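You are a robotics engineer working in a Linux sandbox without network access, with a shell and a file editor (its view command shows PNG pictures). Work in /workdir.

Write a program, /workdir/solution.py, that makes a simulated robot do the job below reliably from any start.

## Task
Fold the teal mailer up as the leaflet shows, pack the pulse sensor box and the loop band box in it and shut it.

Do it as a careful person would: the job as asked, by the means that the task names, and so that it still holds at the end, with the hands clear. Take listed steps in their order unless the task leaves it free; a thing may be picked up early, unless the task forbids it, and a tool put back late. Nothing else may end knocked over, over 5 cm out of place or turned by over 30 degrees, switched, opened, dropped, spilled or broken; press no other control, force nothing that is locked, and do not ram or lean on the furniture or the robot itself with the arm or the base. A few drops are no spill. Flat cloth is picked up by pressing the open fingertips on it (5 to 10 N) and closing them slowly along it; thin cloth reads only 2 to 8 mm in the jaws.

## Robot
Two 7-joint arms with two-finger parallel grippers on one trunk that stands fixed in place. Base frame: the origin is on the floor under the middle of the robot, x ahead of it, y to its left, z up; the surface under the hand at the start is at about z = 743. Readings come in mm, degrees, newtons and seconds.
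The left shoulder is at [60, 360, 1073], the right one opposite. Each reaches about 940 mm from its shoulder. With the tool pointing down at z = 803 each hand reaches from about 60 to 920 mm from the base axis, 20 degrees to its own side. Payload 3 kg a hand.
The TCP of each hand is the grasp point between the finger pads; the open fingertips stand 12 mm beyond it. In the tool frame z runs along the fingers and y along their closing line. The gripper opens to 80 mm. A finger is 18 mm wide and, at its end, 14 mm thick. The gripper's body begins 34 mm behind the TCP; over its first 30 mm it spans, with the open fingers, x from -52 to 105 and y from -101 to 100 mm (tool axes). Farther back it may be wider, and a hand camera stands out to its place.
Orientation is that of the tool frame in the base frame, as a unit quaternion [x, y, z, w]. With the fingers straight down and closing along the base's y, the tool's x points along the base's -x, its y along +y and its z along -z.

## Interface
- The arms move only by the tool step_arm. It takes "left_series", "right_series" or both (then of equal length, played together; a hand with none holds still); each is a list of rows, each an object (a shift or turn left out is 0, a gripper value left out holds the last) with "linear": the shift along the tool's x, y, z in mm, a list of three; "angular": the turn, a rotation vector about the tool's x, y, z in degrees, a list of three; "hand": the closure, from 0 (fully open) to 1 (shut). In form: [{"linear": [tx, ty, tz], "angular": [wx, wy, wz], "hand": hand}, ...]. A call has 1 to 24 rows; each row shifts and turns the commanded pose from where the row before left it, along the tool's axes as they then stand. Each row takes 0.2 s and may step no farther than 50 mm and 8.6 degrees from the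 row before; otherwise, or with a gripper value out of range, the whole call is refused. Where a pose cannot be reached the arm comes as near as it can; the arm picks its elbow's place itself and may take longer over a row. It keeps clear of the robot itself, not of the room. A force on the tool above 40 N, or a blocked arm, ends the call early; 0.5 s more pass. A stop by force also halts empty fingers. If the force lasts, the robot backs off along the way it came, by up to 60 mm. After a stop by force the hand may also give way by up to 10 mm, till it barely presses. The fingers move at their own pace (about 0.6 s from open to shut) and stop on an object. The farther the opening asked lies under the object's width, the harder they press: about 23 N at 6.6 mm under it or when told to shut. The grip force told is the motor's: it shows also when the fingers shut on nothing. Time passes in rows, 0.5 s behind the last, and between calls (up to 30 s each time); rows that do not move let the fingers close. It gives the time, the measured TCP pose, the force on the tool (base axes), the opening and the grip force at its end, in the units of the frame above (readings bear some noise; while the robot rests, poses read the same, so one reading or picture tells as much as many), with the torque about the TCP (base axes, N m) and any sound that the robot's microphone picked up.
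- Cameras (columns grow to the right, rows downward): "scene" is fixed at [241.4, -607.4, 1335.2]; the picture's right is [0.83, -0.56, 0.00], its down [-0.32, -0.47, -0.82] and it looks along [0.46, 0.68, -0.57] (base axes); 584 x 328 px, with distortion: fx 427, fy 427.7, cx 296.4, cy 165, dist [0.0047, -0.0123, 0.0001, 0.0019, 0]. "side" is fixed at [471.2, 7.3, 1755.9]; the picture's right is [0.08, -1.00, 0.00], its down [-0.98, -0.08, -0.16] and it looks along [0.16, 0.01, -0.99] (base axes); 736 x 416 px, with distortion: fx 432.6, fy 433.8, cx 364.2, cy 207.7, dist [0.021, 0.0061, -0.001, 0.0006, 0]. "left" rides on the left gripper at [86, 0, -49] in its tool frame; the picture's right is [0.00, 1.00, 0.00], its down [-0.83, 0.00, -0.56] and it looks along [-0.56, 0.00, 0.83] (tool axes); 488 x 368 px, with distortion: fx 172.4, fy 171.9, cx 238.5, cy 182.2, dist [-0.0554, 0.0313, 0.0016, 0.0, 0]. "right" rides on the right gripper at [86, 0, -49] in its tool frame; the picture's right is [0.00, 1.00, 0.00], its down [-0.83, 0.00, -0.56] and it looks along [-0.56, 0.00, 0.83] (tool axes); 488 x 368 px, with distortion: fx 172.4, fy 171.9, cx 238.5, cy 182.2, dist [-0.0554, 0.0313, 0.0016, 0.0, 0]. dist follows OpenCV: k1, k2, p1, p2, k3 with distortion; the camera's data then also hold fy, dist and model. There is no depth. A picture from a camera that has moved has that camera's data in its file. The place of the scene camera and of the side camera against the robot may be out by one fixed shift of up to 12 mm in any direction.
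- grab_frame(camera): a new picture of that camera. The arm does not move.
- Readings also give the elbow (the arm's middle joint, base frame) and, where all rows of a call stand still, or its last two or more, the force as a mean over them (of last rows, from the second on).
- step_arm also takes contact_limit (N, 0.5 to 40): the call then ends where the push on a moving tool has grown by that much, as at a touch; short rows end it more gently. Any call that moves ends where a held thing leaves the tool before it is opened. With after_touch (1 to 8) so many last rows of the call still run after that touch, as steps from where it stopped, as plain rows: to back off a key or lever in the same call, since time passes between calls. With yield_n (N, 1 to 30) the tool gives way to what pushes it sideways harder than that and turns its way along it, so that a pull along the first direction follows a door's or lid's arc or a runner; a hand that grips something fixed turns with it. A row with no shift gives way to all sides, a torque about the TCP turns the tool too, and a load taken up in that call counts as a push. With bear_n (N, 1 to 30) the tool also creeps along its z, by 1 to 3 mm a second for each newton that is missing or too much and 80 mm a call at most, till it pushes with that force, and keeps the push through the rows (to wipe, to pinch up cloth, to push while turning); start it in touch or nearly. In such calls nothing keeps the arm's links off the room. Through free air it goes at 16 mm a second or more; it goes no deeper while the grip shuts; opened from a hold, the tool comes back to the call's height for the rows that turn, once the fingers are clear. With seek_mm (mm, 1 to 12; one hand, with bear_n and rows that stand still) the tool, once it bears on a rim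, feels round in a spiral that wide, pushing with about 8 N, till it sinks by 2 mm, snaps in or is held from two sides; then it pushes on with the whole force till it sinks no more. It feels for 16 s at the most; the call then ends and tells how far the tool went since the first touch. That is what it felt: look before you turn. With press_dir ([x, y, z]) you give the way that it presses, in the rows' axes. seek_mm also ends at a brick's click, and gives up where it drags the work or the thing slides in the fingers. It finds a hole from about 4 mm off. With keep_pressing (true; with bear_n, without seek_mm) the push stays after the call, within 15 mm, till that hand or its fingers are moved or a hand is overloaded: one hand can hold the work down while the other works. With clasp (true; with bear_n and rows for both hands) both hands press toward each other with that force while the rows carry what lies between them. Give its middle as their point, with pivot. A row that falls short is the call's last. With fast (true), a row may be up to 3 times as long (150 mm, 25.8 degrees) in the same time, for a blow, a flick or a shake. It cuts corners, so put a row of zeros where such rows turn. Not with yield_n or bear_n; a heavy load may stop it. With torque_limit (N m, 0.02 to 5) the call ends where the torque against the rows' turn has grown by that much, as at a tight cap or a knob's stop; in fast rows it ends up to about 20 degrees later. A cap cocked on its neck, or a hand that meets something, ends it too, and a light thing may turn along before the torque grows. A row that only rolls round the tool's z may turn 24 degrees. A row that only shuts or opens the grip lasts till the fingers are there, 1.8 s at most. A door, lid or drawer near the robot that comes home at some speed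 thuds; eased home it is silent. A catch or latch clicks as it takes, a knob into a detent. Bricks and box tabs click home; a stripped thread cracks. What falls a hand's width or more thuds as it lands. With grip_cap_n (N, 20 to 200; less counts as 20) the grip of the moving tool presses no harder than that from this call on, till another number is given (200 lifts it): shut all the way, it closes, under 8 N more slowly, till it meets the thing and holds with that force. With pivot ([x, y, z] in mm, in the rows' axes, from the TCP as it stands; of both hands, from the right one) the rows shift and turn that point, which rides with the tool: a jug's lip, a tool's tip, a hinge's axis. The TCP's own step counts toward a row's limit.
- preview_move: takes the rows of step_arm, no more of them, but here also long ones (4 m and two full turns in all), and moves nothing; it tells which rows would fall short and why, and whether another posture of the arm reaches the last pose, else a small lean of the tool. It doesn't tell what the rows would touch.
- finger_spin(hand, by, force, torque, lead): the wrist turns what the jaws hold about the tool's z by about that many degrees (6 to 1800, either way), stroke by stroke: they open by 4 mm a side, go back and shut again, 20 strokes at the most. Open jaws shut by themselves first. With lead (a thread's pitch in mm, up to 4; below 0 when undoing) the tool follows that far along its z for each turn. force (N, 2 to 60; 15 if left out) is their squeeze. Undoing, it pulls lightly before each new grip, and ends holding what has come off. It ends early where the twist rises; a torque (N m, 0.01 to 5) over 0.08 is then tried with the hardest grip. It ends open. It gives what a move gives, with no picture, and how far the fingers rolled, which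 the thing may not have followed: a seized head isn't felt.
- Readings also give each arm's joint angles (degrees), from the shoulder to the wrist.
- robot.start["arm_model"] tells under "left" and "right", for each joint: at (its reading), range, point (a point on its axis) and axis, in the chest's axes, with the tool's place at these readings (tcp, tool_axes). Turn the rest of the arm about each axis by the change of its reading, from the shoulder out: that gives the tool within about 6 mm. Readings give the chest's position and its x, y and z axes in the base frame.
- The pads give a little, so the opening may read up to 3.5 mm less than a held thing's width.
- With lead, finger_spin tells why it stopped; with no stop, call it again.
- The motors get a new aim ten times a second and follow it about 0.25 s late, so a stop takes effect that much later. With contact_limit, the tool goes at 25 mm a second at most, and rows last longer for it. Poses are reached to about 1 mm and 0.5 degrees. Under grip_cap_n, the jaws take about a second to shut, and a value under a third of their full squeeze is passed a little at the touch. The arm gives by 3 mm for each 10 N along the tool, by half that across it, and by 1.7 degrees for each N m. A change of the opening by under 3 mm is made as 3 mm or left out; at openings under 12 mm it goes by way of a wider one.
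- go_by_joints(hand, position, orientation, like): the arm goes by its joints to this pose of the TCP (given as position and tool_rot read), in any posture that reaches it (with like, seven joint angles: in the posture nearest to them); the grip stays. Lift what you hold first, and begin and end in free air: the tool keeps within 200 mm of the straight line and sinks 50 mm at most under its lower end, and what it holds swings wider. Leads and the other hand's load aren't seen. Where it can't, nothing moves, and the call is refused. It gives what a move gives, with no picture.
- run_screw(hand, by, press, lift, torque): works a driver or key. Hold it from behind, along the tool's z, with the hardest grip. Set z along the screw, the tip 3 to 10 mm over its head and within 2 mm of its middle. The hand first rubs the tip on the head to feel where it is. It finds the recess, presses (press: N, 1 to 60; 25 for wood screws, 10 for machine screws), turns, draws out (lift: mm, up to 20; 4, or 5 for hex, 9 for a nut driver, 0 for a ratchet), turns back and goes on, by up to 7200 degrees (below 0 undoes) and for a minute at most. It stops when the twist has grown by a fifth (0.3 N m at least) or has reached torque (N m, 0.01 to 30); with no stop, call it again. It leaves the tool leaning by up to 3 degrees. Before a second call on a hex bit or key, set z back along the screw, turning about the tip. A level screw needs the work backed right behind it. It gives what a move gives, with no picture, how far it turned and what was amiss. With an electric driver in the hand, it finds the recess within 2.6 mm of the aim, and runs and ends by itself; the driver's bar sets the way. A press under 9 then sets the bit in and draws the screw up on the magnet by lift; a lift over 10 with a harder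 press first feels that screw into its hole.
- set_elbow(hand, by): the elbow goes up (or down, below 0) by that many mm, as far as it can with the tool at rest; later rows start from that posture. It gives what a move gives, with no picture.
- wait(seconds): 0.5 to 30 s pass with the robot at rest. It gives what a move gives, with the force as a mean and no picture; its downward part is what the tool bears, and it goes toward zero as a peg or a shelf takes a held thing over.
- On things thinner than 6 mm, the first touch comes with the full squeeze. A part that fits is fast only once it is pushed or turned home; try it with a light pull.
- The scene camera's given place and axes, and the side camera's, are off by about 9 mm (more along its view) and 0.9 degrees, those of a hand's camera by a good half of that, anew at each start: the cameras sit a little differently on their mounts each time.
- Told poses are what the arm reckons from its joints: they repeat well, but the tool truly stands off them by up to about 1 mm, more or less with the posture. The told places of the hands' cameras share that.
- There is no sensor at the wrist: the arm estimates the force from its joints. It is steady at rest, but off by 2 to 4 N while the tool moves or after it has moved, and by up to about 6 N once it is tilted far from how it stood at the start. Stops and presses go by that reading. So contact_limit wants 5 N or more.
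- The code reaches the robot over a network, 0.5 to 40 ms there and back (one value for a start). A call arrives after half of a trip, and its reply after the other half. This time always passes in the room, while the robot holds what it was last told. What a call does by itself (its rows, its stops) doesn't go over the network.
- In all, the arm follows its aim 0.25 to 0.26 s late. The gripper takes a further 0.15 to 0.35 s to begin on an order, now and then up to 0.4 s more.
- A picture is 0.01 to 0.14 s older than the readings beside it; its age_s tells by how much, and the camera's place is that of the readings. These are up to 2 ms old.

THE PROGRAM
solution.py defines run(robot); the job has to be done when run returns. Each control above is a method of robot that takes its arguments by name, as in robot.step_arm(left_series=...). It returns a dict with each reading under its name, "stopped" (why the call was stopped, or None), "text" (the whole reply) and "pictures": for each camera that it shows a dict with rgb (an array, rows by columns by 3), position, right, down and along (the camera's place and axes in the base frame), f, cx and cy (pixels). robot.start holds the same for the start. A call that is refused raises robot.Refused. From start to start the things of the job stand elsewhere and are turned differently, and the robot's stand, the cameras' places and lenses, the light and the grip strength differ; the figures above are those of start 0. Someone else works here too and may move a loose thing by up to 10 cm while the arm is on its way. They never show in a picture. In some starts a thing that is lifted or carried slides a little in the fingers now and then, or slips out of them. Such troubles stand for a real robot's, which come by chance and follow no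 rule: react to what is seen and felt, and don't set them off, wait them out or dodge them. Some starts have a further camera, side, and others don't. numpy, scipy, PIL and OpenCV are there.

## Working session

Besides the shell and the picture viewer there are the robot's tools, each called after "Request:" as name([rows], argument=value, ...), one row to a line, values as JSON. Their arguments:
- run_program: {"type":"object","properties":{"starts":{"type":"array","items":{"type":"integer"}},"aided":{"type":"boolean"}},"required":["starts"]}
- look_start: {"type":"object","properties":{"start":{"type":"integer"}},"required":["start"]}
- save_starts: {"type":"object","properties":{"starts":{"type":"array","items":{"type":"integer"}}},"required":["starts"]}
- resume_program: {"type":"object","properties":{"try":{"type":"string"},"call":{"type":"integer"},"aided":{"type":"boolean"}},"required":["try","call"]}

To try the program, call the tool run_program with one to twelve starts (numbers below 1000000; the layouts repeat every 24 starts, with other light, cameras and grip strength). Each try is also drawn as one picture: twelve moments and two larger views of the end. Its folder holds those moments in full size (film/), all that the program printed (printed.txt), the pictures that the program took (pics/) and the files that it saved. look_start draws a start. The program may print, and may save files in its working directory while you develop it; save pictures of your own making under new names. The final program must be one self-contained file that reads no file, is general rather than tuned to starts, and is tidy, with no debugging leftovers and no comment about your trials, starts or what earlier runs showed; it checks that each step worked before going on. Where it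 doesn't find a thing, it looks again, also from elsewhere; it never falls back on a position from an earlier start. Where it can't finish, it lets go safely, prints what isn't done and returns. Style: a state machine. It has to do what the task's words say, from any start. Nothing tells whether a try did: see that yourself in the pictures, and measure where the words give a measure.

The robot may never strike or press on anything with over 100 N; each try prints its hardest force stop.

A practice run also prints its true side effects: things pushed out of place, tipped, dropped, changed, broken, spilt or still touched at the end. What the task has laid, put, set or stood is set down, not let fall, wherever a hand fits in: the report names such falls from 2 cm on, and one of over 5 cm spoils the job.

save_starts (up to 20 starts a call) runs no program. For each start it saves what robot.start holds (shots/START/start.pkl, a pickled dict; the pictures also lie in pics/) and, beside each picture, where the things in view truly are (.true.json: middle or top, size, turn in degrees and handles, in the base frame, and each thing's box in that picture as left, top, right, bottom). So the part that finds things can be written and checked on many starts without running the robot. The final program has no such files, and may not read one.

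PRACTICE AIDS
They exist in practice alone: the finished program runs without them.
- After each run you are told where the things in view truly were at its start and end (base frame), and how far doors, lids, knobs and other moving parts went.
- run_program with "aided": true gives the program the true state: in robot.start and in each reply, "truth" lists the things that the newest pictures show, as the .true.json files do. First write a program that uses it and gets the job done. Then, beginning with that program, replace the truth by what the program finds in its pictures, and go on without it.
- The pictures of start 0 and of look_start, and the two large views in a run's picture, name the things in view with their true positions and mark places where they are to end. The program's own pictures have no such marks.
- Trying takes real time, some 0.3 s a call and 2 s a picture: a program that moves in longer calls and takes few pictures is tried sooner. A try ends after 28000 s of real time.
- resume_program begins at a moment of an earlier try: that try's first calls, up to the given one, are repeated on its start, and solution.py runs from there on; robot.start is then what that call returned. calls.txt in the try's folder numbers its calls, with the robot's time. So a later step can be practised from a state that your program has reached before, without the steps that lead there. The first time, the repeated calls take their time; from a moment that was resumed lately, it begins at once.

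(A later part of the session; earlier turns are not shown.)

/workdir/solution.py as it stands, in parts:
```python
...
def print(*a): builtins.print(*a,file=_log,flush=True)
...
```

```bash
cd /workdir
dev/mk final && mkdir -p bak/dev_094 && cp dev/*.py solution.py bak/dev_094/ && md5sum solution.py && wc -l solution.py && grep -n "say\|robot\.T\|truth\|open(" solution.py; awk 'length>125{print FILENAME":"NR": "length}' solution.py; python3 -m pyflakes solution.py 2>&1 | head; python3 - <<'E'
import ast,re
s=open('/workdir/solution.py').read(); t=ast.parse(s)
names=[n.name for n in ast.walk(t) if isinstance(n,(ast.FunctionDef,ast.ClassDef))]+[x.id for n in t.body if isinstance(n,ast.Assign) for x in n.targets if isinstance(x,ast.Name)]
print([n for n in names if len(re.findall(r'\b'+n+r'\b',s))<2])
E
sed -n '/^def table_edge/,$p' dev/eyes.py
```

```text
652c63c7b06544bebce84d768294a378  solution.py
1422 solution.py
python3.13: No module named pyflakes
['run']
def table_edge(views, z):
    """The table's front edge as its x at y = 0 and its slope."""
    xs, ys = np.arange(300, 900, 2.), np.arange(-500, 501, 5.)
    grid = np.stack(np.broadcast_arrays(xs[:, None], ys, z), -1)
    votes = 0
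    for view in views:
        top = cv2.GaussianBlur(view.sample(view.rgb, grid), (0, 0), 1)
        r, g, b = np.moveaxis(np.log(top + 4), -1, 0)
        warm = (r - b > 0.15) & (r > 4)
        ref = [np.median(c[150:][warm[150:]]) for c in (r - g, g - b, g)]
        table = (abs(r - g - ref[0]) < .08) & (abs(g - b - ref[1]) < .1) & (abs(g - ref[2]) < .35)
        off = ~table & (g - r < .25) & (view.sample(view.clear, grid) == 1)
        votes = votes + (np.roll(table, -2, 0) & np.roll(table, -6, 0) & np.roll(off, 2, 0) & np.roll(off, 6, 0))
    votes = cv2.GaussianBlur(votes.astype(np.float32), (0, 0), 1)
    return max((votes[np.round((x + k * ys - 300) / 2).astype(int), np.arange(len(ys))].sum(), x, k)
               for x in range(380, 680) for k in np.arange(-.15, .15, .005))[1:]


def table_end(views, frame, side):
    """The y at which the table ends at the dark gap before a side wall; the frame lies square to its front edge."""
    us = side * np.arange(440, 701, 2.)
    grid = frame.world(np.stack(np.broadcast_arrays(us, np.arange(-60, 200, 5.)[:, None], 0), -1))
    drops = np.zeros(len(us))
    for view in views:
        light = np.log(view.sample(view.rgb, grid).sum(-1) + 12)
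        clear = view.sample(view.clear, grid) == 1
        drop = (light[:, :-6] - light[:, 6:]) * (clear[:, :-6] & clear[:, 6:])
        drops[3:-3] = np.maximum(drops[3:-3], np.percentile(drop, 35, axis=0))
    return frame.world([us[drops.argmax() if drops.max() > 0.07 else -1], 0, 0])[1]


def box_colour(view, name):
    """The pixels that have the colour of a box: dark red for the pulse sensor, orange for the loop band."""
    redness, yellowness = (hue - np.median(hue[(view.teal < 0) & (view.yellowness > 0)])
                           for hue in (view.redness, view.yellowness))
    return ((redness > 0.3) & (view.rgb[..., 0] > 30) & ((yellowness > 0.15) == (name == 'loop band box'))) * view.clear


def box_outline(view, name):
    """The pixels round a box with its white label, or None if the picture does not show it."""
    coloured = box_colour(view, name).astype(np.uint8)
    count, labels, stats, _ = cv2.connectedComponentsWithStats(cv2.morphologyEx(coloured, cv2.MORPH_OPEN, None))
    if count < 2 or stats[1:, cv2.CC_STAT_AREA].max() < 30:
        return None
    patch = labels == 1 + stats[1:, cv2.CC_STAT_AREA].argmax()
    radius = cv2.minEnclosingCircle(cv2.findNonZero(patch.astype(np.uint8)))[1]
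    away = cv2.distanceTransform((~patch).astype(np.uint8), cv2.DIST_L2, 3) / radius
    blue = cv2.GaussianBlur(view.rgb[..., 2], (0, 0), 0.7)
    white = (blue > 1.25 * np.percentile(blue[(away > 1) & (away < 1.8)], 70)) & (view.teal < 0)
    _, labels = cv2.connectedComponents(closed((coloured | white) & (away < 1.1)))
    return cv2.convexHull(cv2.findNonZero((labels == labels[patch][0]).astype(np.uint8)))[:, 0]


def fit_box(view, name, z):
    """A box that lies at this height, flat or on its long side, or None."""
    def misfit(place, corners):
        return (view.pixels(Frame(*place[:2], z, place[2]).world(corners)) @ directions).max(0) - extents

    outline = box_outline(view, name)
    if outline is None:
        return None
    directions = np.array([(cos(a), sin(a)) for a in range(0, 360, 10)]).T
    extents = (outline @ directions).max(0) + 0.5
    ray = (outline.mean(0) - view.centre) / view.focus @ view.axes[:2] + view.axes[2]
    if ray[2] > -0.2:
        return None
    x, y, _ = view.position + ray * (z + 10 - view.position[2]) / ray[2]
    length, width, height = BOXES[name]
    boxes = []
    for size, doubt in (((length, width, height), 1), ((length, height, width), 2)):
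        corners = (np.indices((2, 2, 2)).reshape(3, -1).T - (0.5, 0.5, 0)) * size
        for yaw in (0, 60, 120):
            fit = least_squares(misfit, (x, y, yaw), args=(corners,), loss='soft_l1', max_nfev=25)
            boxes.append(Box(Frame(*fit.x[:2], z, wrap(fit.x[2], 180)), size,
                             doubt * abs(fit.fun).mean() / np.ptp(outline, axis=0).max()))
    return min(boxes, key=lambda box: box.misfit)
```

View /workdir/runs/093_start214/film.png

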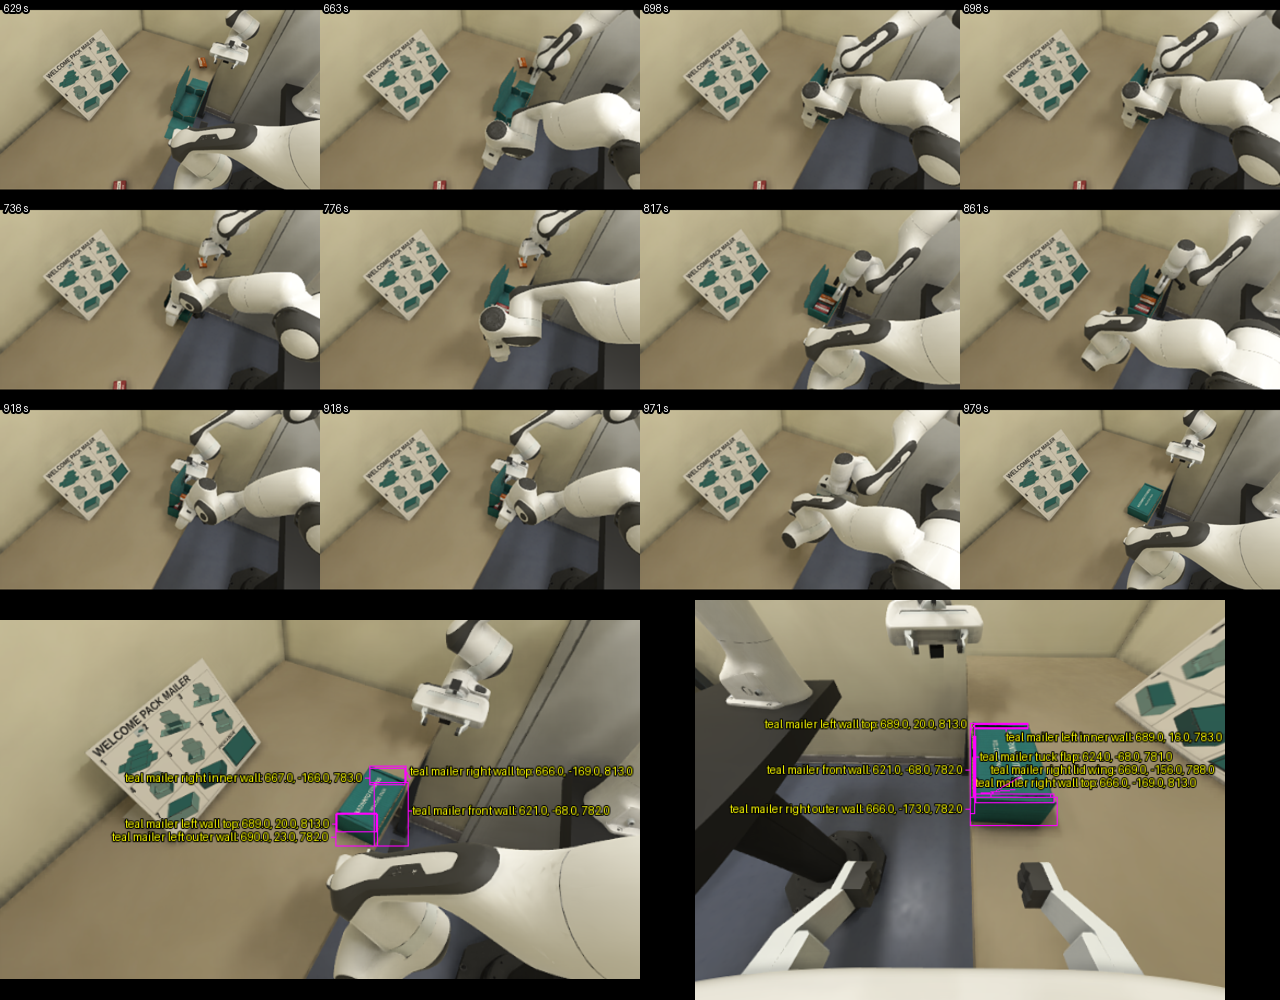

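Request:
run_program(starts=[236,237,238,239,240,241,242,243,244,245,246,247], aided=false)

```text
start 236: the program ran to its end; ended at 948 s after 422 calls; force stops 0; side effects: none; picture: runs/094_start236/film.png
truly, at the start (base frame, mm): teal mailer middle [670.0, -267.0, 740.0], turned 49.0 degrees; pulse sensor box middle [869.0, 203.0, 748.0], turned -118.0 degrees; teal mailer inside top [667.0, -264.0, 742.0], turned 49.0 degrees; loop band box middle [705.0, -504.0, 747.0], turned 58.0 degrees; teal mailer left back ear middle [526.0, -300.0, 740.0], turned to 0.0 degrees (shut 90.0, open 0.0); teal mailer left inner wall middle [540.0, -414.0, 740.0], turned to 0.0 degrees (shut 90.0, open 0.0); teal mailer left lid wing middle [467.0, -234.0, 740.0], turned to 0.0 degrees (shut 90.0, open 0.0); teal mailer left wall top middle [562.0, -389.0, 740.0], turned to 0.0 degrees (shut 90.0, open 0.0); teal mailer right lid wing middle [612.0, -70.0, 740.0], turned to 0.0 degrees (shut 90.0, open 0.0); teal mailer left outer wall middle [584.0, -363.0, 740.0], turned to -0.0 degrees (shut 90.0, open 0.0); teal mailer right back ear middle [685.0, -120.0, 740.0], turned to 0.0 degrees (shut 90.0, open 0.0); teal mailer back wall middle [604.0, -209.0, 740.0], turned to -0.0 degrees (shut 90.0, open 0.0); teal mailer lid middle [540.0, -152.0, 740.0], turned to -0.0 degrees (shut 90.0, open 0.0); teal mailer left front ear middle [654.0, -413.0, 740.0], turned to -0.0 degrees (shut 90.0, open 0.0); teal mailer right inner wall middle [800.0, -120.0, 740.0], turned to 0.0 degrees (shut 90.0, open 0.0); teal mailer right wall top middle [777.0, -145.0, 740.0], turned to 0.0 degrees (shut 90.0, open 0.0)
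truly, at the end (base frame, mm): teal mailer middle [574.0, -71.0, 740.0], turned -98.0 degrees; pulse sensor box middle [586.0, -36.0, 751.0], turned 173.0 degrees; teal mailer inside top [578.0, -71.0, 742.0], turned -98.0 degrees; loop band box middle [577.0, -106.0, 750.0], turned -8.0 degrees; teal mailer right wall top middle [562.0, -165.0, 801.0], turned to 87.3 degrees (shut 90.0, open 0.0); teal mailer right front ear middle [530.0, -161.0, 770.0], turned to 89.5 degrees (shut 90.0, open 0.0); teal mailer right outer wall middle [561.0, -169.0, 771.0], turned to 89.6 degrees (shut 90.0, open 0.0); teal mailer left wall top middle [587.0, 23.0, 802.0], turned to 87.2 degrees (shut 90.0, open 0.0); teal mailer left front ear middle [555.0, 28.0, 770.0], turned to 89.5 degrees (shut 90.0, open 0.0); teal mailer right inner wall middle [562.0, -161.0, 772.0], turned to 92.1 degrees (shut 90.0, open 0.0); teal mailer right lid wing middle [564.0, -152.0, 777.0], turned to 102.7 degrees (shut 90.0, open 0.0); teal mailer right back ear middle [593.0, -169.0, 769.0], turned to 89.5 degrees (shut 90.0, open 0.0); teal mailer left outer wall middle [587.0, 27.0, 771.0], turned to 89.6 degrees (shut 90.0, open 0.0); teal mailer left inner wall middle [586.0, 20.0, 772.0], turned to 92.1 degrees (shut 90.0, open 0.0); teal mailer left lid wing middle [586.0, 11.0, 777.0], turned to 101.0 degrees (shut 90.0, open 0.0); teal mailer left back ear middle [618.0, 19.0, 769.0], turned to 89.5 degrees (shut 90.0, open 0.0)
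truly, parts that move: teal mailer left back ear turns from 90 (shut) to 0 (open) degrees: 0 at the start, -42.1 to 140.4 on the way, 89.5 at the end; teal mailer left inner wall turns from 90 (shut) to 0 (open) degrees: 0 at the start, 0 to 107 on the way, 92.1 at the end; teal mailer left lid wing turns from 90 (shut) to 0 (open) degrees: 0 at the start, 0 to 169.7 on the way, 101 at the end; teal mailer left wall top turns from 90 (shut) to 0 (open) degrees: 0 at the start, -0.1 to 89 on the way, 87.2 at the end; teal mailer right lid wing turns from 90 (shut) to 0 (open) degrees: 0 at the start, 0 to 171.5 on the way, 102.7 at the end; teal mailer left outer wall turns from 90 (shut) to 0 (open) degrees: -0 at the start, -2.1 to 90.4 on the way, 89.6 at the end; teal mailer right back ear turns from 90 (shut) to 0 (open) degrees: 0 at the start, -42.1 to 142.7 on the way, 89.5 at the end; teal mailer back wall turns from 90 (shut) to 0 (open) degrees: -0 at the start, -0.4 to 151.4 on the way, 90.9 at the end
Trouble with packing the boxes: the loop band box is not in the hand
The mailer is folded, packed and shut.

start 237: the program ran to its end; ended at 955 s after 471 calls; force stops 0; side effects: none; picture: runs/094_start237/film.png
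truly, at the start (base frame, mm): teal mailer middle [649.0, 62.0, 740.0], turned -28.0 degrees; pulse sensor box middle [794.0, 453.0, 748.0], turned 66.0 degrees; teal mailer inside top [651.0, 65.0, 742.0], turned -28.0 degrees; loop band box middle [638.0, -261.0, 747.0], turned -108.0 degrees; teal mailer front wall middle [608.0, -15.0, 740.0], turned to 0.0 degrees (shut 90.0, open 0.0); teal mailer right front ear middle [714.0, -70.0, 740.0], turned to -0.0 degrees (shut 90.0, open 0.0); teal mailer left front ear middle [503.0, 42.0, 740.0], turned to -0.0 degrees (shut 90.0, open 0.0); teal mailer left lid wing middle [634.0, 266.0, 740.0], turned to 0.0 degrees (shut 90.0, open 0.0); teal mailer right outer wall middle [763.0, 1.0, 740.0], turned to -0.0 degrees (shut 90.0, open 0.0); teal mailer left back ear middle [583.0, 194.0, 740.0], turned to 0.0 degrees (shut 90.0, open 0.0); teal mailer right wall top middle [793.0, -15.0, 740.0], turned to 0.0 degrees (shut 90.0, open 0.0); teal mailer left outer wall middle [535.0, 122.0, 740.0], turned to -0.0 degrees (shut 90.0, open 0.0); teal mailer left inner wall middle [476.0, 154.0, 740.0], turned to -0.0 degrees (shut 90.0, open 0.0); teal mailer right inner wall middle [822.0, -31.0, 740.0], turned to 0.0 degrees (shut 90.0, open 0.0); teal mailer left wall top middle [505.0, 138.0, 740.0], turned to -0.0 degrees (shut 90.0, open 0.0); teal mailer back wall middle [690.0, 139.0, 740.0], turned to -0.0 degrees (shut 90.0, open 0.0)
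truly, at the end (base frame, mm): teal mailer middle [581.0, -14.0, 740.0], turned -88.0 degrees; pulse sensor box middle [583.0, 20.0, 751.0], turned 2.0 degrees; teal mailer left wall top middle [578.0, 81.0, 801.0], turned to 88.5 degrees (shut 90.0, open 0.0); teal mailer right wall top middle [585.0, -109.0, 801.0], turned to 87.6 degrees (shut 90.0, open 0.0); teal mailer left front ear middle [546.0, 80.0, 770.0], turned to 89.5 degrees (shut 90.0, open 0.0); teal mailer right front ear middle [553.0, -110.0, 770.0], turned to 89.5 degrees (shut 90.0, open 0.0); teal mailer left outer wall middle [578.0, 84.0, 771.0], turned to 89.5 degrees (shut 90.0, open 0.0); teal mailer right outer wall middle [585.0, -113.0, 771.0], turned to 89.5 degrees (shut 90.0, open 0.0); teal mailer left inner wall middle [578.0, 77.0, 771.0], turned to 90.8 degrees (shut 90.0, open 0.0); teal mailer right inner wall middle [585.0, -105.0, 772.0], turned to 91.7 degrees (shut 90.0, open 0.0); teal mailer left lid wing middle [579.0, 68.0, 777.0], turned to 101.7 degrees (shut 90.0, open 0.0); teal mailer right lid wing middle [585.0, -96.0, 777.0], turned to 102.1 degrees (shut 90.0, open 0.0); teal mailer left back ear middle [609.0, 82.0, 769.0], turned to 89.5 degrees (shut 90.0, open 0.0); teal mailer right back ear middle [616.0, -108.0, 769.0], turned to 89.5 degrees (shut 90.0, open 0.0); teal mailer front wall middle [525.0, -16.0, 770.0], turned to 89.3 degrees (shut 90.0, open 0.0); teal mailer tuck flap middle [528.0, -16.0, 769.0], turned to 88.1 degrees (shut 90.0, open 0.0)
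truly, parts that move: teal mailer front wall turns from 90 (shut) to 0 (open) degrees: 0 at the start, -3.8 to 152 on the way, 89.3 at the end; teal mailer right front ear turns from 90 (shut) to 0 (open) degrees: -0 at the start, -43.2 to 142.5 on the way, 89.5 at the end; teal mailer left front ear turns from 90 (shut) to 0 (open) degrees: -0 at the start, -43.2 to 143.8 on the way, 89.5 at the end; teal mailer left lid wing turns from 90 (shut) to 0 (open) degrees: 0 at the start, 0 to 169.4 on the way, 101.7 at the end; teal mailer right outer wall turns from 90 (shut) to 0 (open) degrees: -0 at the start, -2.4 to 90.4 on the way, 89.5 at the end; teal mailer left back ear turns from 90 (shut) to 0 (open) degrees: 0 at the start, -42.2 to 140.8 on the way, 89.5 at the end; teal mailer right wall top turns from 90 (shut) to 0 (open) degrees: 0 at the start, -0.1 to 89.2 on the way, 87.6 at the end; teal mailer left outer wall turns from 90 (shut) to 0 (open) degrees: -0 at the start, -2.2 to 90.4 on the way, 89.5 at the end
Trouble with packing the boxes: the loop band box is no longer where it was
Trouble with packing the boxes: the loop band box is no longer where it was
Trouble with packing the boxes: the loop band box is no longer where it was
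Trouble with packing the boxes: the loop band box is no longer where it was
Trouble with packing the boxes: the loop band box is no longer where it was
The mailer is folded, packed and shut.

start 238: the program ran to its end; ended at 868 s after 369 calls; force stops 0; side effects: none; picture: runs/094_start238/film.png
truly, at the start (base frame, mm): teal mailer middle [619.0, 19.0, 733.0], turned -61.0 degrees; pulse sensor box middle [666.0, 286.0, 741.0], turned 117.0 degrees; teal mailer inside top [622.0, 21.0, 735.0], turned -61.0 degrees; loop band box middle [585.0, -398.0, 740.0], turned 117.0 degrees; teal mailer left back ear middle [635.0, 165.0, 733.0], turned to 0.0 degrees (shut 90.0, open 0.0); teal mailer left lid wing middle [716.0, 199.0, 733.0], turned to 0.0 degrees (shut 90.0, open 0.0); teal mailer left inner wall middle [523.0, 190.0, 733.0], turned to 0.0 degrees (shut 90.0, open 0.0); teal mailer left wall top middle [539.0, 161.0, 733.0], turned to 0.0 degrees (shut 90.0, open 0.0); teal mailer left outer wall middle [556.0, 131.0, 733.0], turned to -0.0 degrees (shut 90.0, open 0.0); teal mailer right front ear middle [603.0, -128.0, 733.0], turned to -0.0 degrees (shut 90.0, open 0.0); teal mailer back wall middle [695.0, 61.0, 733.0], turned to -0.0 degrees (shut 90.0, open 0.0); teal mailer lid middle [769.0, 103.0, 733.0], turned to -0.0 degrees (shut 90.0, open 0.0); teal mailer left front ear middle [485.0, 81.0, 733.0], turned to -0.0 degrees (shut 90.0, open 0.0); teal mailer front wall middle [543.0, -24.0, 733.0], turned to 0.0 degrees (shut 90.0, open 0.0); teal mailer tuck flap middle [840.0, 143.0, 733.0], turned to -0.0 degrees (shut 90.0, open 0.0); teal mailer right outer wall middle [682.0, -94.0, 733.0], turned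 to -0.0 degrees (shut 90.0, open 0.0)
truly, at the end (base frame, mm): teal mailer middle [565.0, -73.0, 733.0], turned -95.0 degrees; pulse sensor box middle [573.0, -38.0, 744.0], turned 175.0 degrees; teal mailer inside top [569.0, -74.0, 735.0], turned -95.0 degrees; loop band box middle [567.0, -108.0, 743.0], turned 175.0 degrees; teal mailer right wall top middle [556.0, -168.0, 795.0], turned to 89.4 degrees (shut 90.0, open 0.0); teal mailer right front ear middle [525.0, -165.0, 763.0], turned to 89.5 degrees (shut 90.0, open 0.0); teal mailer left wall top middle [574.0, 22.0, 795.0], turned to 88.4 degrees (shut 90.0, open 0.0); teal mailer left front ear middle [542.0, 24.0, 763.0], turned to 89.5 degrees (shut 90.0, open 0.0); teal mailer right outer wall middle [556.0, -171.0, 764.0], turned to 89.5 degrees (shut 90.0, open 0.0); teal mailer right inner wall middle [557.0, -164.0, 765.0], turned to 89.9 degrees (shut 90.0, open 0.0); teal mailer right lid wing middle [558.0, -155.0, 770.0], turned to 102.2 degrees (shut 90.0, open 0.0); teal mailer left outer wall middle [574.0, 25.0, 764.0], turned to 89.5 degrees (shut 90.0, open 0.0); teal mailer left inner wall middle [573.0, 18.0, 765.0], turned to 90.9 degrees (shut 90.0, open 0.0); teal mailer left lid wing middle [573.0, 8.0, 770.0], turned to 103.3 degrees (shut 90.0, open 0.0); teal mailer right back ear middle [587.0, -171.0, 762.0], turned to 89.5 degrees (shut 90.0, open 0.0); teal mailer left back ear middle [605.0, 19.0, 762.0], turned to 89.5 degrees (shut 90.0, open 0.0)
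truly, parts that move: teal mailer left back ear turns from 90 (shut) to 0 (open) degrees: 0 at the start, -44.3 to 139.9 on the way, 89.5 at the end; teal mailer left lid wing turns from 90 (shut) to 0 (open) degrees: 0 at the start, 0 to 172 on the way, 103.3 at the end; teal mailer left inner wall turns from 90 (shut) to 0 (open) degrees: 0 at the start, 0 to 105.2 on the way, 90.9 at the end; teal mailer left wall top turns from 90 (shut) to 0 (open) degrees: 0 at the start, -0.2 to 95 on the way, 88.4 at the end; teal mailer left outer wall turns from 90 (shut) to 0 (open) degrees: -0 at the start, -2.2 to 90.4 on the way, 89.5 at the end; teal mailer right front ear turns from 90 (shut) to 0 (open) degrees: -0 at the start, -48.4 to 144.6 on the way, 89.5 at the end; teal mailer back wall turns from 90 (shut) to 0 (open) degrees: -0 at the start, -2 to 151.9 on the way, 90.9 at the end; teal mailer lid turns from 90 (shut) to 0 (open) degrees: -0 at the start, -3 to 91.5 on the way, 91.5 at the end
The mailer is folded, packed and shut.

start 239: the program ran to its end; ended at 888 s after 380 calls; force stops 0; side effects: none; picture: runs/094_start239/film.png
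truly, at the start (base frame, mm): teal mailer middle [631.0, 112.0, 749.0], turned -48.0 degrees; pulse sensor box middle [721.0, 504.0, 756.0], turned -132.0 degrees; teal mailer inside top [634.0, 114.0, 750.0], turned -48.0 degrees; loop band box middle [712.0, -240.0, 756.0], turned 19.0 degrees; teal mailer right front ear middle [649.0, -35.0, 749.0], turned to -0.0 degrees (shut 90.0, open 0.0); teal mailer left inner wall middle [499.0, 257.0, 749.0], turned to 0.0 degrees (shut 90.0, open 0.0); teal mailer left wall top middle [521.0, 232.0, 749.0], turned to 0.0 degrees (shut 90.0, open 0.0); teal mailer right wall top middle [741.0, -9.0, 749.0], turned to 0.0 degrees (shut 90.0, open 0.0); teal mailer right outer wall middle [718.0, 16.0, 749.0], turned to -0.0 degrees (shut 90.0, open 0.0); teal mailer right inner wall middle [763.0, -33.0, 749.0], turned to 0.0 degrees (shut 90.0, open 0.0); teal mailer left back ear middle [614.0, 258.0, 749.0], turned to 0.0 degrees (shut 90.0, open 0.0); teal mailer front wall middle [567.0, 53.0, 749.0], turned to 0.0 degrees (shut 90.0, open 0.0); teal mailer left outer wall middle [544.0, 207.0, 749.0], turned to -0.0 degrees (shut 90.0, open 0.0); teal mailer left lid wing middle [685.0, 309.0, 749.0], turned to 0.0 degrees (shut 90.0, open 0.0); teal mailer left front ear middle [487.0, 143.0, 749.0], turned to -0.0 degrees (shut 90.0, open 0.0); teal mailer right back ear middle [775.0, 81.0, 749.0], turned to 0.0 degrees (shut 90.0, open 0.0)
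truly, at the end (base frame, mm): teal mailer middle [538.0, -34.0, 749.0], turned -91.0 degrees; pulse sensor box middle [544.0, 1.0, 759.0], turned 179.0 degrees; teal mailer inside top [542.0, -34.0, 750.0], turned -91.0 degrees; loop band box middle [544.0, -69.0, 759.0], turned -1.0 degrees; teal mailer right wall top middle [537.0, -129.0, 810.0], turned to 87.2 degrees (shut 90.0, open 0.0); teal mailer left wall top middle [539.0, 61.0, 810.0], turned to 87.5 degrees (shut 90.0, open 0.0); teal mailer right front ear middle [505.0, -129.0, 778.0], turned to 89.5 degrees (shut 90.0, open 0.0); teal mailer left front ear middle [507.0, 62.0, 778.0], turned to 89.5 degrees (shut 90.0, open 0.0); teal mailer right outer wall middle [536.0, -133.0, 780.0], turned to 89.6 degrees (shut 90.0, open 0.0); teal mailer left outer wall middle [539.0, 65.0, 780.0], turned to 89.6 degrees (shut 90.0, open 0.0); teal mailer right inner wall middle [537.0, -125.0, 780.0], turned to 92.1 degrees (shut 90.0, open 0.0); teal mailer right lid wing middle [537.0, -117.0, 785.0], turned to 100.7 degrees (shut 90.0, open 0.0); teal mailer left inner wall middle [539.0, 57.0, 780.0], turned to 91.8 degrees (shut 90.0, open 0.0); teal mailer left lid wing middle [540.0, 48.0, 786.0], turned to 101.6 degrees (shut 90.0, open 0.0); teal mailer right back ear middle [567.0, -129.0, 778.0], turned to 89.5 degrees (shut 90.0, open 0.0); teal mailer left back ear middle [570.0, 61.0, 778.0], turned to 89.5 degrees (shut 90.0, open 0.0)
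truly, parts that move: teal mailer right front ear turns from 90 (shut) to 0 (open) degrees: -0 at the start, -42.2 to 143.1 on the way, 89.5 at the end; teal mailer left inner wall turns from 90 (shut) to 0 (open) degrees: 0 at the start, 0 to 106.4 on the way, 91.8 at the end; teal mailer left wall top turns from 90 (shut) to 0 (open) degrees: 0 at the start, -0.2 to 89.2 on the way, 87.5 at the end; teal mailer right wall top turns from 90 (shut) to 0 (open) degrees: 0 at the start, -0.1 to 89.3 on the way, 87.2 at the end; teal mailer right outer wall turns from 90 (shut) to 0 (open) degrees: -0 at the start, -2.1 to 90.4 on the way, 89.6 at the end; teal mailer right inner wall turns from 90 (shut) to 0 (open) degrees: 0 at the start, 0 to 111.4 on the way, 92.1 at the end; teal mailer left back ear turns from 90 (shut) to 0 (open) degrees: 0 at the start, -36.4 to 144 on the way, 89.5 at the end; teal mailer front wall turns from 90 (shut) to 0 (open) degrees: 0 at the start, -3.2 to 151.7 on the way, 89.3 at the end
The mailer is folded, packed and shut.

start 240: the program ran to its end; ended at 830 s after 349 calls; force stops 0; side effects: none; picture: runs/094_start240/film.png
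truly, at the start (base frame, mm): teal mailer middle [568.0, 11.0, 732.0], turned -70.0 degrees; pulse sensor box middle [747.0, 370.0, 740.0], turned -172.0 degrees; teal mailer inside top [572.0, 12.0, 734.0], turned -70.0 degrees; loop band box middle [621.0, -291.0, 739.0], turned -75.0 degrees; teal mailer right inner wall middle [633.0, -174.0, 732.0], turned to 0.0 degrees (shut 90.0, open 0.0); teal mailer right wall top middle [622.0, -143.0, 732.0], turned to 0.0 degrees (shut 90.0, open 0.0); teal mailer right outer wall middle [611.0, -111.0, 732.0], turned to -0.0 degrees (shut 90.0, open 0.0); teal mailer right back ear middle [689.0, -74.0, 732.0], turned to 0.0 degrees (shut 90.0, open 0.0); teal mailer right front ear middle [527.0, -131.0, 732.0], turned to -0.0 degrees (shut 90.0, open 0.0); teal mailer right lid wing middle [768.0, -35.0, 732.0], turned to 0.0 degrees (shut 90.0, open 0.0); teal mailer left lid wing middle [695.0, 172.0, 732.0], turned to 0.0 degrees (shut 90.0, open 0.0); teal mailer left back ear middle [609.0, 152.0, 732.0], turned to 0.0 degrees (shut 90.0, open 0.0); teal mailer left inner wall middle [502.0, 195.0, 732.0], turned to 0.0 degrees (shut 90.0, open 0.0); teal mailer back wall middle [650.0, 40.0, 732.0], turned to -0.0 degrees (shut 90.0, open 0.0); teal mailer left wall top middle [514.0, 164.0, 732.0], turned to 0.0 degrees (shut 90.0, open 0.0); teal mailer left outer wall middle [525.0, 132.0, 732.0], turned to -0.0 degrees (shut 90.0, open 0.0)
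truly, at the end (base frame, mm): teal mailer middle [535.0, -69.0, 732.0], turned -89.0 degrees; teal mailer inside top [539.0, -69.0, 734.0], turned -89.0 degrees; loop band box middle [541.0, -105.0, 742.0], turned 1.0 degrees; teal mailer left wall top middle [533.0, 26.0, 794.0], turned to 88.8 degrees (shut 90.0, open 0.0); teal mailer right wall top middle [536.0, -165.0, 794.0], turned to 88.8 degrees (shut 90.0, open 0.0); teal mailer right front ear middle [504.0, -165.0, 762.0], turned to 89.5 degrees (shut 90.0, open 0.0); teal mailer left front ear middle [502.0, 25.0, 762.0], turned to 89.5 degrees (shut 90.0, open 0.0); teal mailer left outer wall middle [533.0, 29.0, 763.0], turned to 89.5 degrees (shut 90.0, open 0.0); teal mailer right outer wall middle [536.0, -168.0, 763.0], turned to 89.5 degrees (shut 90.0, open 0.0); teal mailer left inner wall middle [534.0, 22.0, 764.0], turned to 90.5 degrees (shut 90.0, open 0.0); teal mailer right inner wall middle [536.0, -161.0, 764.0], turned to 90.5 degrees (shut 90.0, open 0.0); teal mailer right lid wing middle [537.0, -152.0, 769.0], turned to 101.3 degrees (shut 90.0, open 0.0); teal mailer left lid wing middle [535.0, 13.0, 769.0], turned to 101.7 degrees (shut 90.0, open 0.0); teal mailer left back ear middle [565.0, 26.0, 761.0], turned to 89.5 degrees (shut 90.0, open 0.0); teal mailer right back ear middle [567.0, -164.0, 761.0], turned to 89.5 degrees (shut 90.0, open 0.0); teal mailer front wall middle [478.0, -70.0, 763.0], turned to 89.3 degrees (shut 90.0, open 0.0)
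truly, parts that move: teal mailer right inner wall turns from 90 (shut) to 0 (open) degrees: 0 at the start, 0 to 107.4 on the way, 90.5 at the end; teal mailer right wall top turns from 90 (shut) to 0 (open) degrees: 0 at the start, -0.2 to 90 on the way, 88.8 at the end; teal mailer right outer wall turns from 90 (shut) to 0 (open) degrees: -0 at the start, -2.1 to 90.4 on the way, 89.5 at the end; teal mailer right back ear turns from 90 (shut) to 0 (open) degrees: 0 at the start, -42.4 to 141.9 on the way, 89.5 at the end; teal mailer right front ear turns from 90 (shut) to 0 (open) degrees: -0 at the start, -47.3 to 146.2 on the way, 89.5 at the end; teal mailer right lid wing turns from 90 (shut) to 0 (open) degrees: 0 at the start, 0 to 169.8 on the way, 101.3 at the end; teal mailer left lid wing turns from 90 (shut) to 0 (open) degrees: 0 at the start, 0 to 170.2 on the way, 101.7 at the end; teal mailer left back ear turns from 90 (shut) to 0 (open) degrees: 0 at the start, -42.4 to 142.3 on the way, 89.5 at the end
The mailer is folded, packed and shut.

start 241: the program ran to its end; ended at 890 s after 378 calls; force stops 0; side effects: none; picture: runs/094_start241/film.png
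truly, at the start (base frame, mm): teal mailer middle [687.0, -41.0, 745.0], turned 126.0 degrees; pulse sensor box middle [689.0, 348.0, 753.0], turned 80.0 degrees; teal mailer inside top [684.0, -43.0, 747.0], turned 126.0 degrees; loop band box middle [747.0, -370.0, 752.0], turned 163.0 degrees; teal mailer left lid wing middle [611.0, -231.0, 745.0], turned to 0.0 degrees (shut 90.0, open 0.0); teal mailer left back ear middle [688.0, -188.0, 745.0], turned to 0.0 degrees (shut 90.0, open 0.0); teal mailer tuck flap middle [481.0, -191.0, 745.0], turned to -0.0 degrees (shut 90.0, open 0.0); teal mailer lid middle [547.0, -142.0, 745.0], turned to -0.0 degrees (shut 90.0, open 0.0); teal mailer right inner wall middle [571.0, 118.0, 745.0], turned to 0.0 degrees (shut 90.0, open 0.0); teal mailer right wall top middle [591.0, 91.0, 745.0], turned to 0.0 degrees (shut 90.0, open 0.0); teal mailer back wall middle [616.0, -92.0, 745.0], turned to -0.0 degrees (shut 90.0, open 0.0); teal mailer right outer wall middle [611.0, 63.0, 745.0], turned to -0.0 degrees (shut 90.0, open 0.0); teal mailer left outer wall middle [763.0, -145.0, 745.0], turned to -0.0 degrees (shut 90.0, open 0.0); teal mailer left wall top middle [783.0, -172.0, 745.0], turned to 0.0 degrees (shut 90.0, open 0.0); teal mailer left inner wall middle [802.0, -199.0, 745.0], turned to 0.0 degrees (shut 90.0, open 0.0); teal mailer right front ear middle [685.0, 107.0, 745.0], turned to -0.0 degrees (shut 90.0, open 0.0)
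truly, at the end (base frame, mm): teal mailer middle [603.0, -67.0, 745.0], turned -92.0 degrees; pulse sensor box middle [607.0, -31.0, 756.0], turned -2.0 degrees; teal mailer inside top [607.0, -67.0, 747.0], turned -92.0 degrees; loop band box middle [607.0, -102.0, 755.0], turned 178.0 degrees; teal mailer right wall top middle [599.0, -162.0, 807.0], turned to 87.1 degrees (shut 90.0, open 0.0); teal mailer left wall top middle [606.0, 28.0, 807.0], turned to 88.1 degrees (shut 90.0, open 0.0); teal mailer right front ear middle [568.0, -161.0, 775.0], turned to 89.5 degrees (shut 90.0, open 0.0); teal mailer left front ear middle [574.0, 29.0, 775.0], turned to 89.5 degrees (shut 90.0, open 0.0); teal mailer right outer wall middle [599.0, -165.0, 776.0], turned to 89.6 degrees (shut 90.0, open 0.0); teal mailer right inner wall middle [600.0, -158.0, 777.0], turned to 92.2 degrees (shut 90.0, open 0.0); teal mailer left outer wall middle [606.0, 32.0, 776.0], turned to 89.5 degrees (shut 90.0, open 0.0); teal mailer right lid wing middle [601.0, -149.0, 782.0], turned to 101.1 degrees (shut 90.0, open 0.0); teal mailer left inner wall middle [606.0, 25.0, 777.0], turned to 91.2 degrees (shut 90.0, open 0.0); teal mailer left lid wing middle [607.0, 16.0, 782.0], turned to 101.6 degrees (shut 90.0, open 0.0); teal mailer right back ear middle [631.0, -163.0, 774.0], turned to 89.5 degrees (shut 90.0, open 0.0); teal mailer left back ear middle [637.0, 27.0, 774.0], turned to 89.5 degrees (shut 90.0, open 0.0)
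truly, parts that move: teal mailer left lid wing turns from 90 (shut) to 0 (open) degrees: 0 at the start, 0 to 169.4 on the way, 101.6 at the end; teal mailer left back ear turns from 90 (shut) to 0 (open) degrees: 0 at the start, -42.7 to 140.2 on the way, 89.5 at the end; teal mailer tuck flap turns from 90 (shut) to 0 (open) degrees: -0 at the start, -0 to 107.9 on the way, 88.1 at the end; teal mailer lid turns from 90 (shut) to 0 (open) degrees: -0 at the start, -1.6 to 91.5 on the way, 91.5 at the end; teal mailer right inner wall turns from 90 (shut) to 0 (open) degrees: 0 at the start, 0 to 108.8 on the way, 92.2 at the end; teal mailer right wall top turns from 90 (shut) to 0 (open) degrees: 0 at the start, -0.1 to 89.3 on the way, 87.1 at the end; teal mailer back wall turns from 90 (shut) to 0 (open) degrees: -0 at the start, -0.4 to 151.5 on the way, 90.9 at the end; teal mailer right outer wall turns from 90 (shut) to 0 (open) degrees: -0 at the start, -2.1 to 90.4 on the way, 89.6 at the end
The mailer is folded, packed and shut.

start 242: the program ran to its end; ended at 887 s after 380 calls; force stops 0; side effects: none; picture: runs/094_start242/film.png
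truly, at the start (base frame, mm): teal mailer middle [672.0, 129.0, 739.0], turned -40.0 degrees; pulse sensor box middle [625.0, 399.0, 747.0], turned -140.0 degrees; teal mailer inside top [675.0, 132.0, 741.0], turned -40.0 degrees; loop band box middle [626.0, -236.0, 746.0], turned 19.0 degrees; teal mailer left inner wall middle [523.0, 256.0, 739.0], turned to 0.0 degrees (shut 90.0, open 0.0); teal mailer left wall top middle [548.0, 234.0, 739.0], turned to 0.0 degrees (shut 90.0, open 0.0); teal mailer left back ear middle [636.0, 272.0, 739.0], turned to 0.0 degrees (shut 90.0, open 0.0); teal mailer left outer wall middle [574.0, 213.0, 739.0], turned to -0.0 degrees (shut 90.0, open 0.0); teal mailer front wall middle [616.0, 63.0, 739.0], turned to 0.0 degrees (shut 90.0, open 0.0); teal mailer left lid wing middle [701.0, 332.0, 739.0], turned to 0.0 degrees (shut 90.0, open 0.0); teal mailer left front ear middle [525.0, 141.0, 739.0], turned to -0.0 degrees (shut 90.0, open 0.0); teal mailer right front ear middle [708.0, -14.0, 739.0], turned to -0.0 degrees (shut 90.0, open 0.0); teal mailer back wall middle [729.0, 195.0, 739.0], turned to -0.0 degrees (shut 90.0, open 0.0); teal mailer lid middle [784.0, 260.0, 739.0], turned to -0.0 degrees (shut 90.0, open 0.0); teal mailer right outer wall middle [771.0, 45.0, 739.0], turned to -0.0 degrees (shut 90.0, open 0.0); teal mailer right wall top middle [796.0, 23.0, 739.0], turned to 0.0 degrees (shut 90.0, open 0.0)
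truly, at the end (base frame, mm): teal mailer middle [563.0, -3.0, 739.0], turned -87.0 degrees; pulse sensor box middle [565.0, 33.0, 750.0], turned -177.0 degrees; teal mailer inside top [567.0, -3.0, 741.0], turned -87.0 degrees; loop band box middle [571.0, -37.0, 749.0], turned 3.0 degrees; teal mailer left wall top middle [558.0, 92.0, 801.0], turned to 88.4 degrees (shut 90.0, open 0.0); teal mailer left front ear middle [526.0, 90.0, 769.0], turned to 89.5 degrees (shut 90.0, open 0.0); teal mailer right wall top middle [568.0, -98.0, 801.0], turned to 87.7 degrees (shut 90.0, open 0.0); teal mailer right front ear middle [536.0, -100.0, 769.0], turned to 89.5 degrees (shut 90.0, open 0.0); teal mailer left outer wall middle [557.0, 95.0, 770.0], turned to 89.5 degrees (shut 90.0, open 0.0); teal mailer left inner wall middle [558.0, 88.0, 771.0], turned to 90.9 degrees (shut 90.0, open 0.0); teal mailer right outer wall middle [568.0, -102.0, 770.0], turned to 89.5 degrees (shut 90.0, open 0.0); teal mailer left lid wing middle [559.0, 79.0, 776.0], turned to 101.0 degrees (shut 90.0, open 0.0); teal mailer right inner wall middle [568.0, -95.0, 771.0], turned to 91.6 degrees (shut 90.0, open 0.0); teal mailer right lid wing middle [568.0, -86.0, 776.0], turned to 100.1 degrees (shut 90.0, open 0.0); teal mailer left back ear middle [589.0, 93.0, 768.0], turned to 89.5 degrees (shut 90.0, open 0.0); teal mailer right back ear middle [599.0, -97.0, 768.0], turned to 89.5 degrees (shut 90.0, open 0.0)
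truly, parts that move: teal mailer left inner wall turns from 90 (shut) to 0 (open) degrees: 0 at the start, 0 to 105.7 on the way, 90.9 at the end; teal mailer left wall top turns from 90 (shut) to 0 (open) degrees: 0 at the start, -0.2 to 97.4 on the way, 88.4 at the end; teal mailer left back ear turns from 90 (shut) to 0 (open) degrees: 0 at the start, -46.1 to 142.1 on the way, 89.5 at the end; teal mailer left outer wall turns from 90 (shut) to 0 (open) degrees: -0 at the start, -2.1 to 90.4 on the way, 89.5 at the end; teal mailer front wall turns from 90 (shut) to 0 (open) degrees: 0 at the start, -3 to 152.1 on the way, 89.4 at the end; teal mailer left lid wing turns from 90 (shut) to 0 (open) degrees: 0 at the start, 0 to 168.7 on the way, 101 at the end; teal mailer left front ear turns from 90 (shut) to 0 (open) degrees: -0 at the start, -43.8 to 143.3 on the way, 89.5 at the end; teal mailer right front ear turns from 90 (shut) to 0 (open) degrees: -0 at the start, -43.8 to 143.8 on the way, 89.5 at the end
The mailer is folded, packed and shut.

start 243: the program ran to its end; ended at 847 s after 358 calls; force stops 0; side effects: none; picture: runs/094_start243/film.png
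truly, at the start (base frame, mm): teal mailer middle [576.0, 43.0, 732.0], turned -98.0 degrees; pulse sensor box middle [730.0, 322.0, 739.0], turned -10.0 degrees; teal mailer inside top [580.0, 42.0, 733.0], turned -98.0 degrees; loop band box middle [712.0, -381.0, 739.0], turned -139.0 degrees; teal mailer left inner wall middle [605.0, 237.0, 732.0], turned to 0.0 degrees (shut 90.0, open 0.0); teal mailer left wall top middle [600.0, 204.0, 732.0], turned to 0.0 degrees (shut 90.0, open 0.0); teal mailer left outer wall middle [595.0, 170.0, 732.0], turned to -0.0 degrees (shut 90.0, open 0.0); teal mailer left front ear middle [509.0, 174.0, 732.0], turned to -0.0 degrees (shut 90.0, open 0.0); teal mailer left back ear middle [678.0, 149.0, 732.0], turned to 0.0 degrees (shut 90.0, open 0.0); teal mailer right inner wall middle [548.0, -151.0, 732.0], turned to 0.0 degrees (shut 90.0, open 0.0); teal mailer right wall top middle [553.0, -119.0, 732.0], turned to 0.0 degrees (shut 90.0, open 0.0); teal mailer right outer wall middle [558.0, -85.0, 732.0], turned to -0.0 degrees (shut 90.0, open 0.0); teal mailer right back ear middle [644.0, -88.0, 732.0], turned to 0.0 degrees (shut 90.0, open 0.0); teal mailer left lid wing middle [763.0, 126.0, 732.0], turned to 0.0 degrees (shut 90.0, open 0.0); teal mailer right lid wing middle [732.0, -91.0, 732.0], turned to 0.0 degrees (shut 90.0, open 0.0); teal mailer right front ear middle [474.0, -64.0, 732.0], turned to -0.0 degrees (shut 90.0, open 0.0)
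truly, at the end (base frame, mm): teal mailer middle [552.0, -63.0, 732.0], turned -84.0 degrees; pulse sensor box middle [552.0, -27.0, 742.0], turned 5.0 degrees; loop band box middle [561.0, -96.0, 742.0], turned -175.0 degrees; teal mailer left wall top middle [542.0, 32.0, 793.0], turned to 88.5 degrees (shut 90.0, open 0.0); teal mailer left front ear middle [511.0, 28.0, 761.0], turned to 89.5 degrees (shut 90.0, open 0.0); teal mailer right front ear middle [529.0, -161.0, 761.0], turned to 89.5 degrees (shut 90.0, open 0.0); teal mailer right wall top middle [561.0, -158.0, 793.0], turned to 90.8 degrees (shut 90.0, open 0.0); teal mailer left outer wall middle [542.0, 35.0, 762.0], turned to 89.5 degrees (shut 90.0, open 0.0); teal mailer left inner wall middle [543.0, 28.0, 763.0], turned to 90.8 degrees (shut 90.0, open 0.0); teal mailer left lid wing middle [544.0, 20.0, 768.0], turned to 100.1 degrees (shut 90.0, open 0.0); teal mailer right outer wall middle [561.0, -161.0, 762.0], turned to 89.5 degrees (shut 90.0, open 0.0); teal mailer right inner wall middle [561.0, -154.0, 763.0], turned to 88.5 degrees (shut 90.0, open 0.0); teal mailer right lid wing middle [561.0, -145.0, 768.0], turned to 102.0 degrees (shut 90.0, open 0.0); teal mailer left back ear middle [573.0, 35.0, 760.0], turned to 89.5 degrees (shut 90.0, open 0.0); teal mailer front wall middle [495.0, -69.0, 762.0], turned to 89.3 degrees (shut 90.0, open 0.0); teal mailer tuck flap middle [498.0, -68.0, 761.0], turned to 88.1 degrees (shut 90.0, open 0.0)
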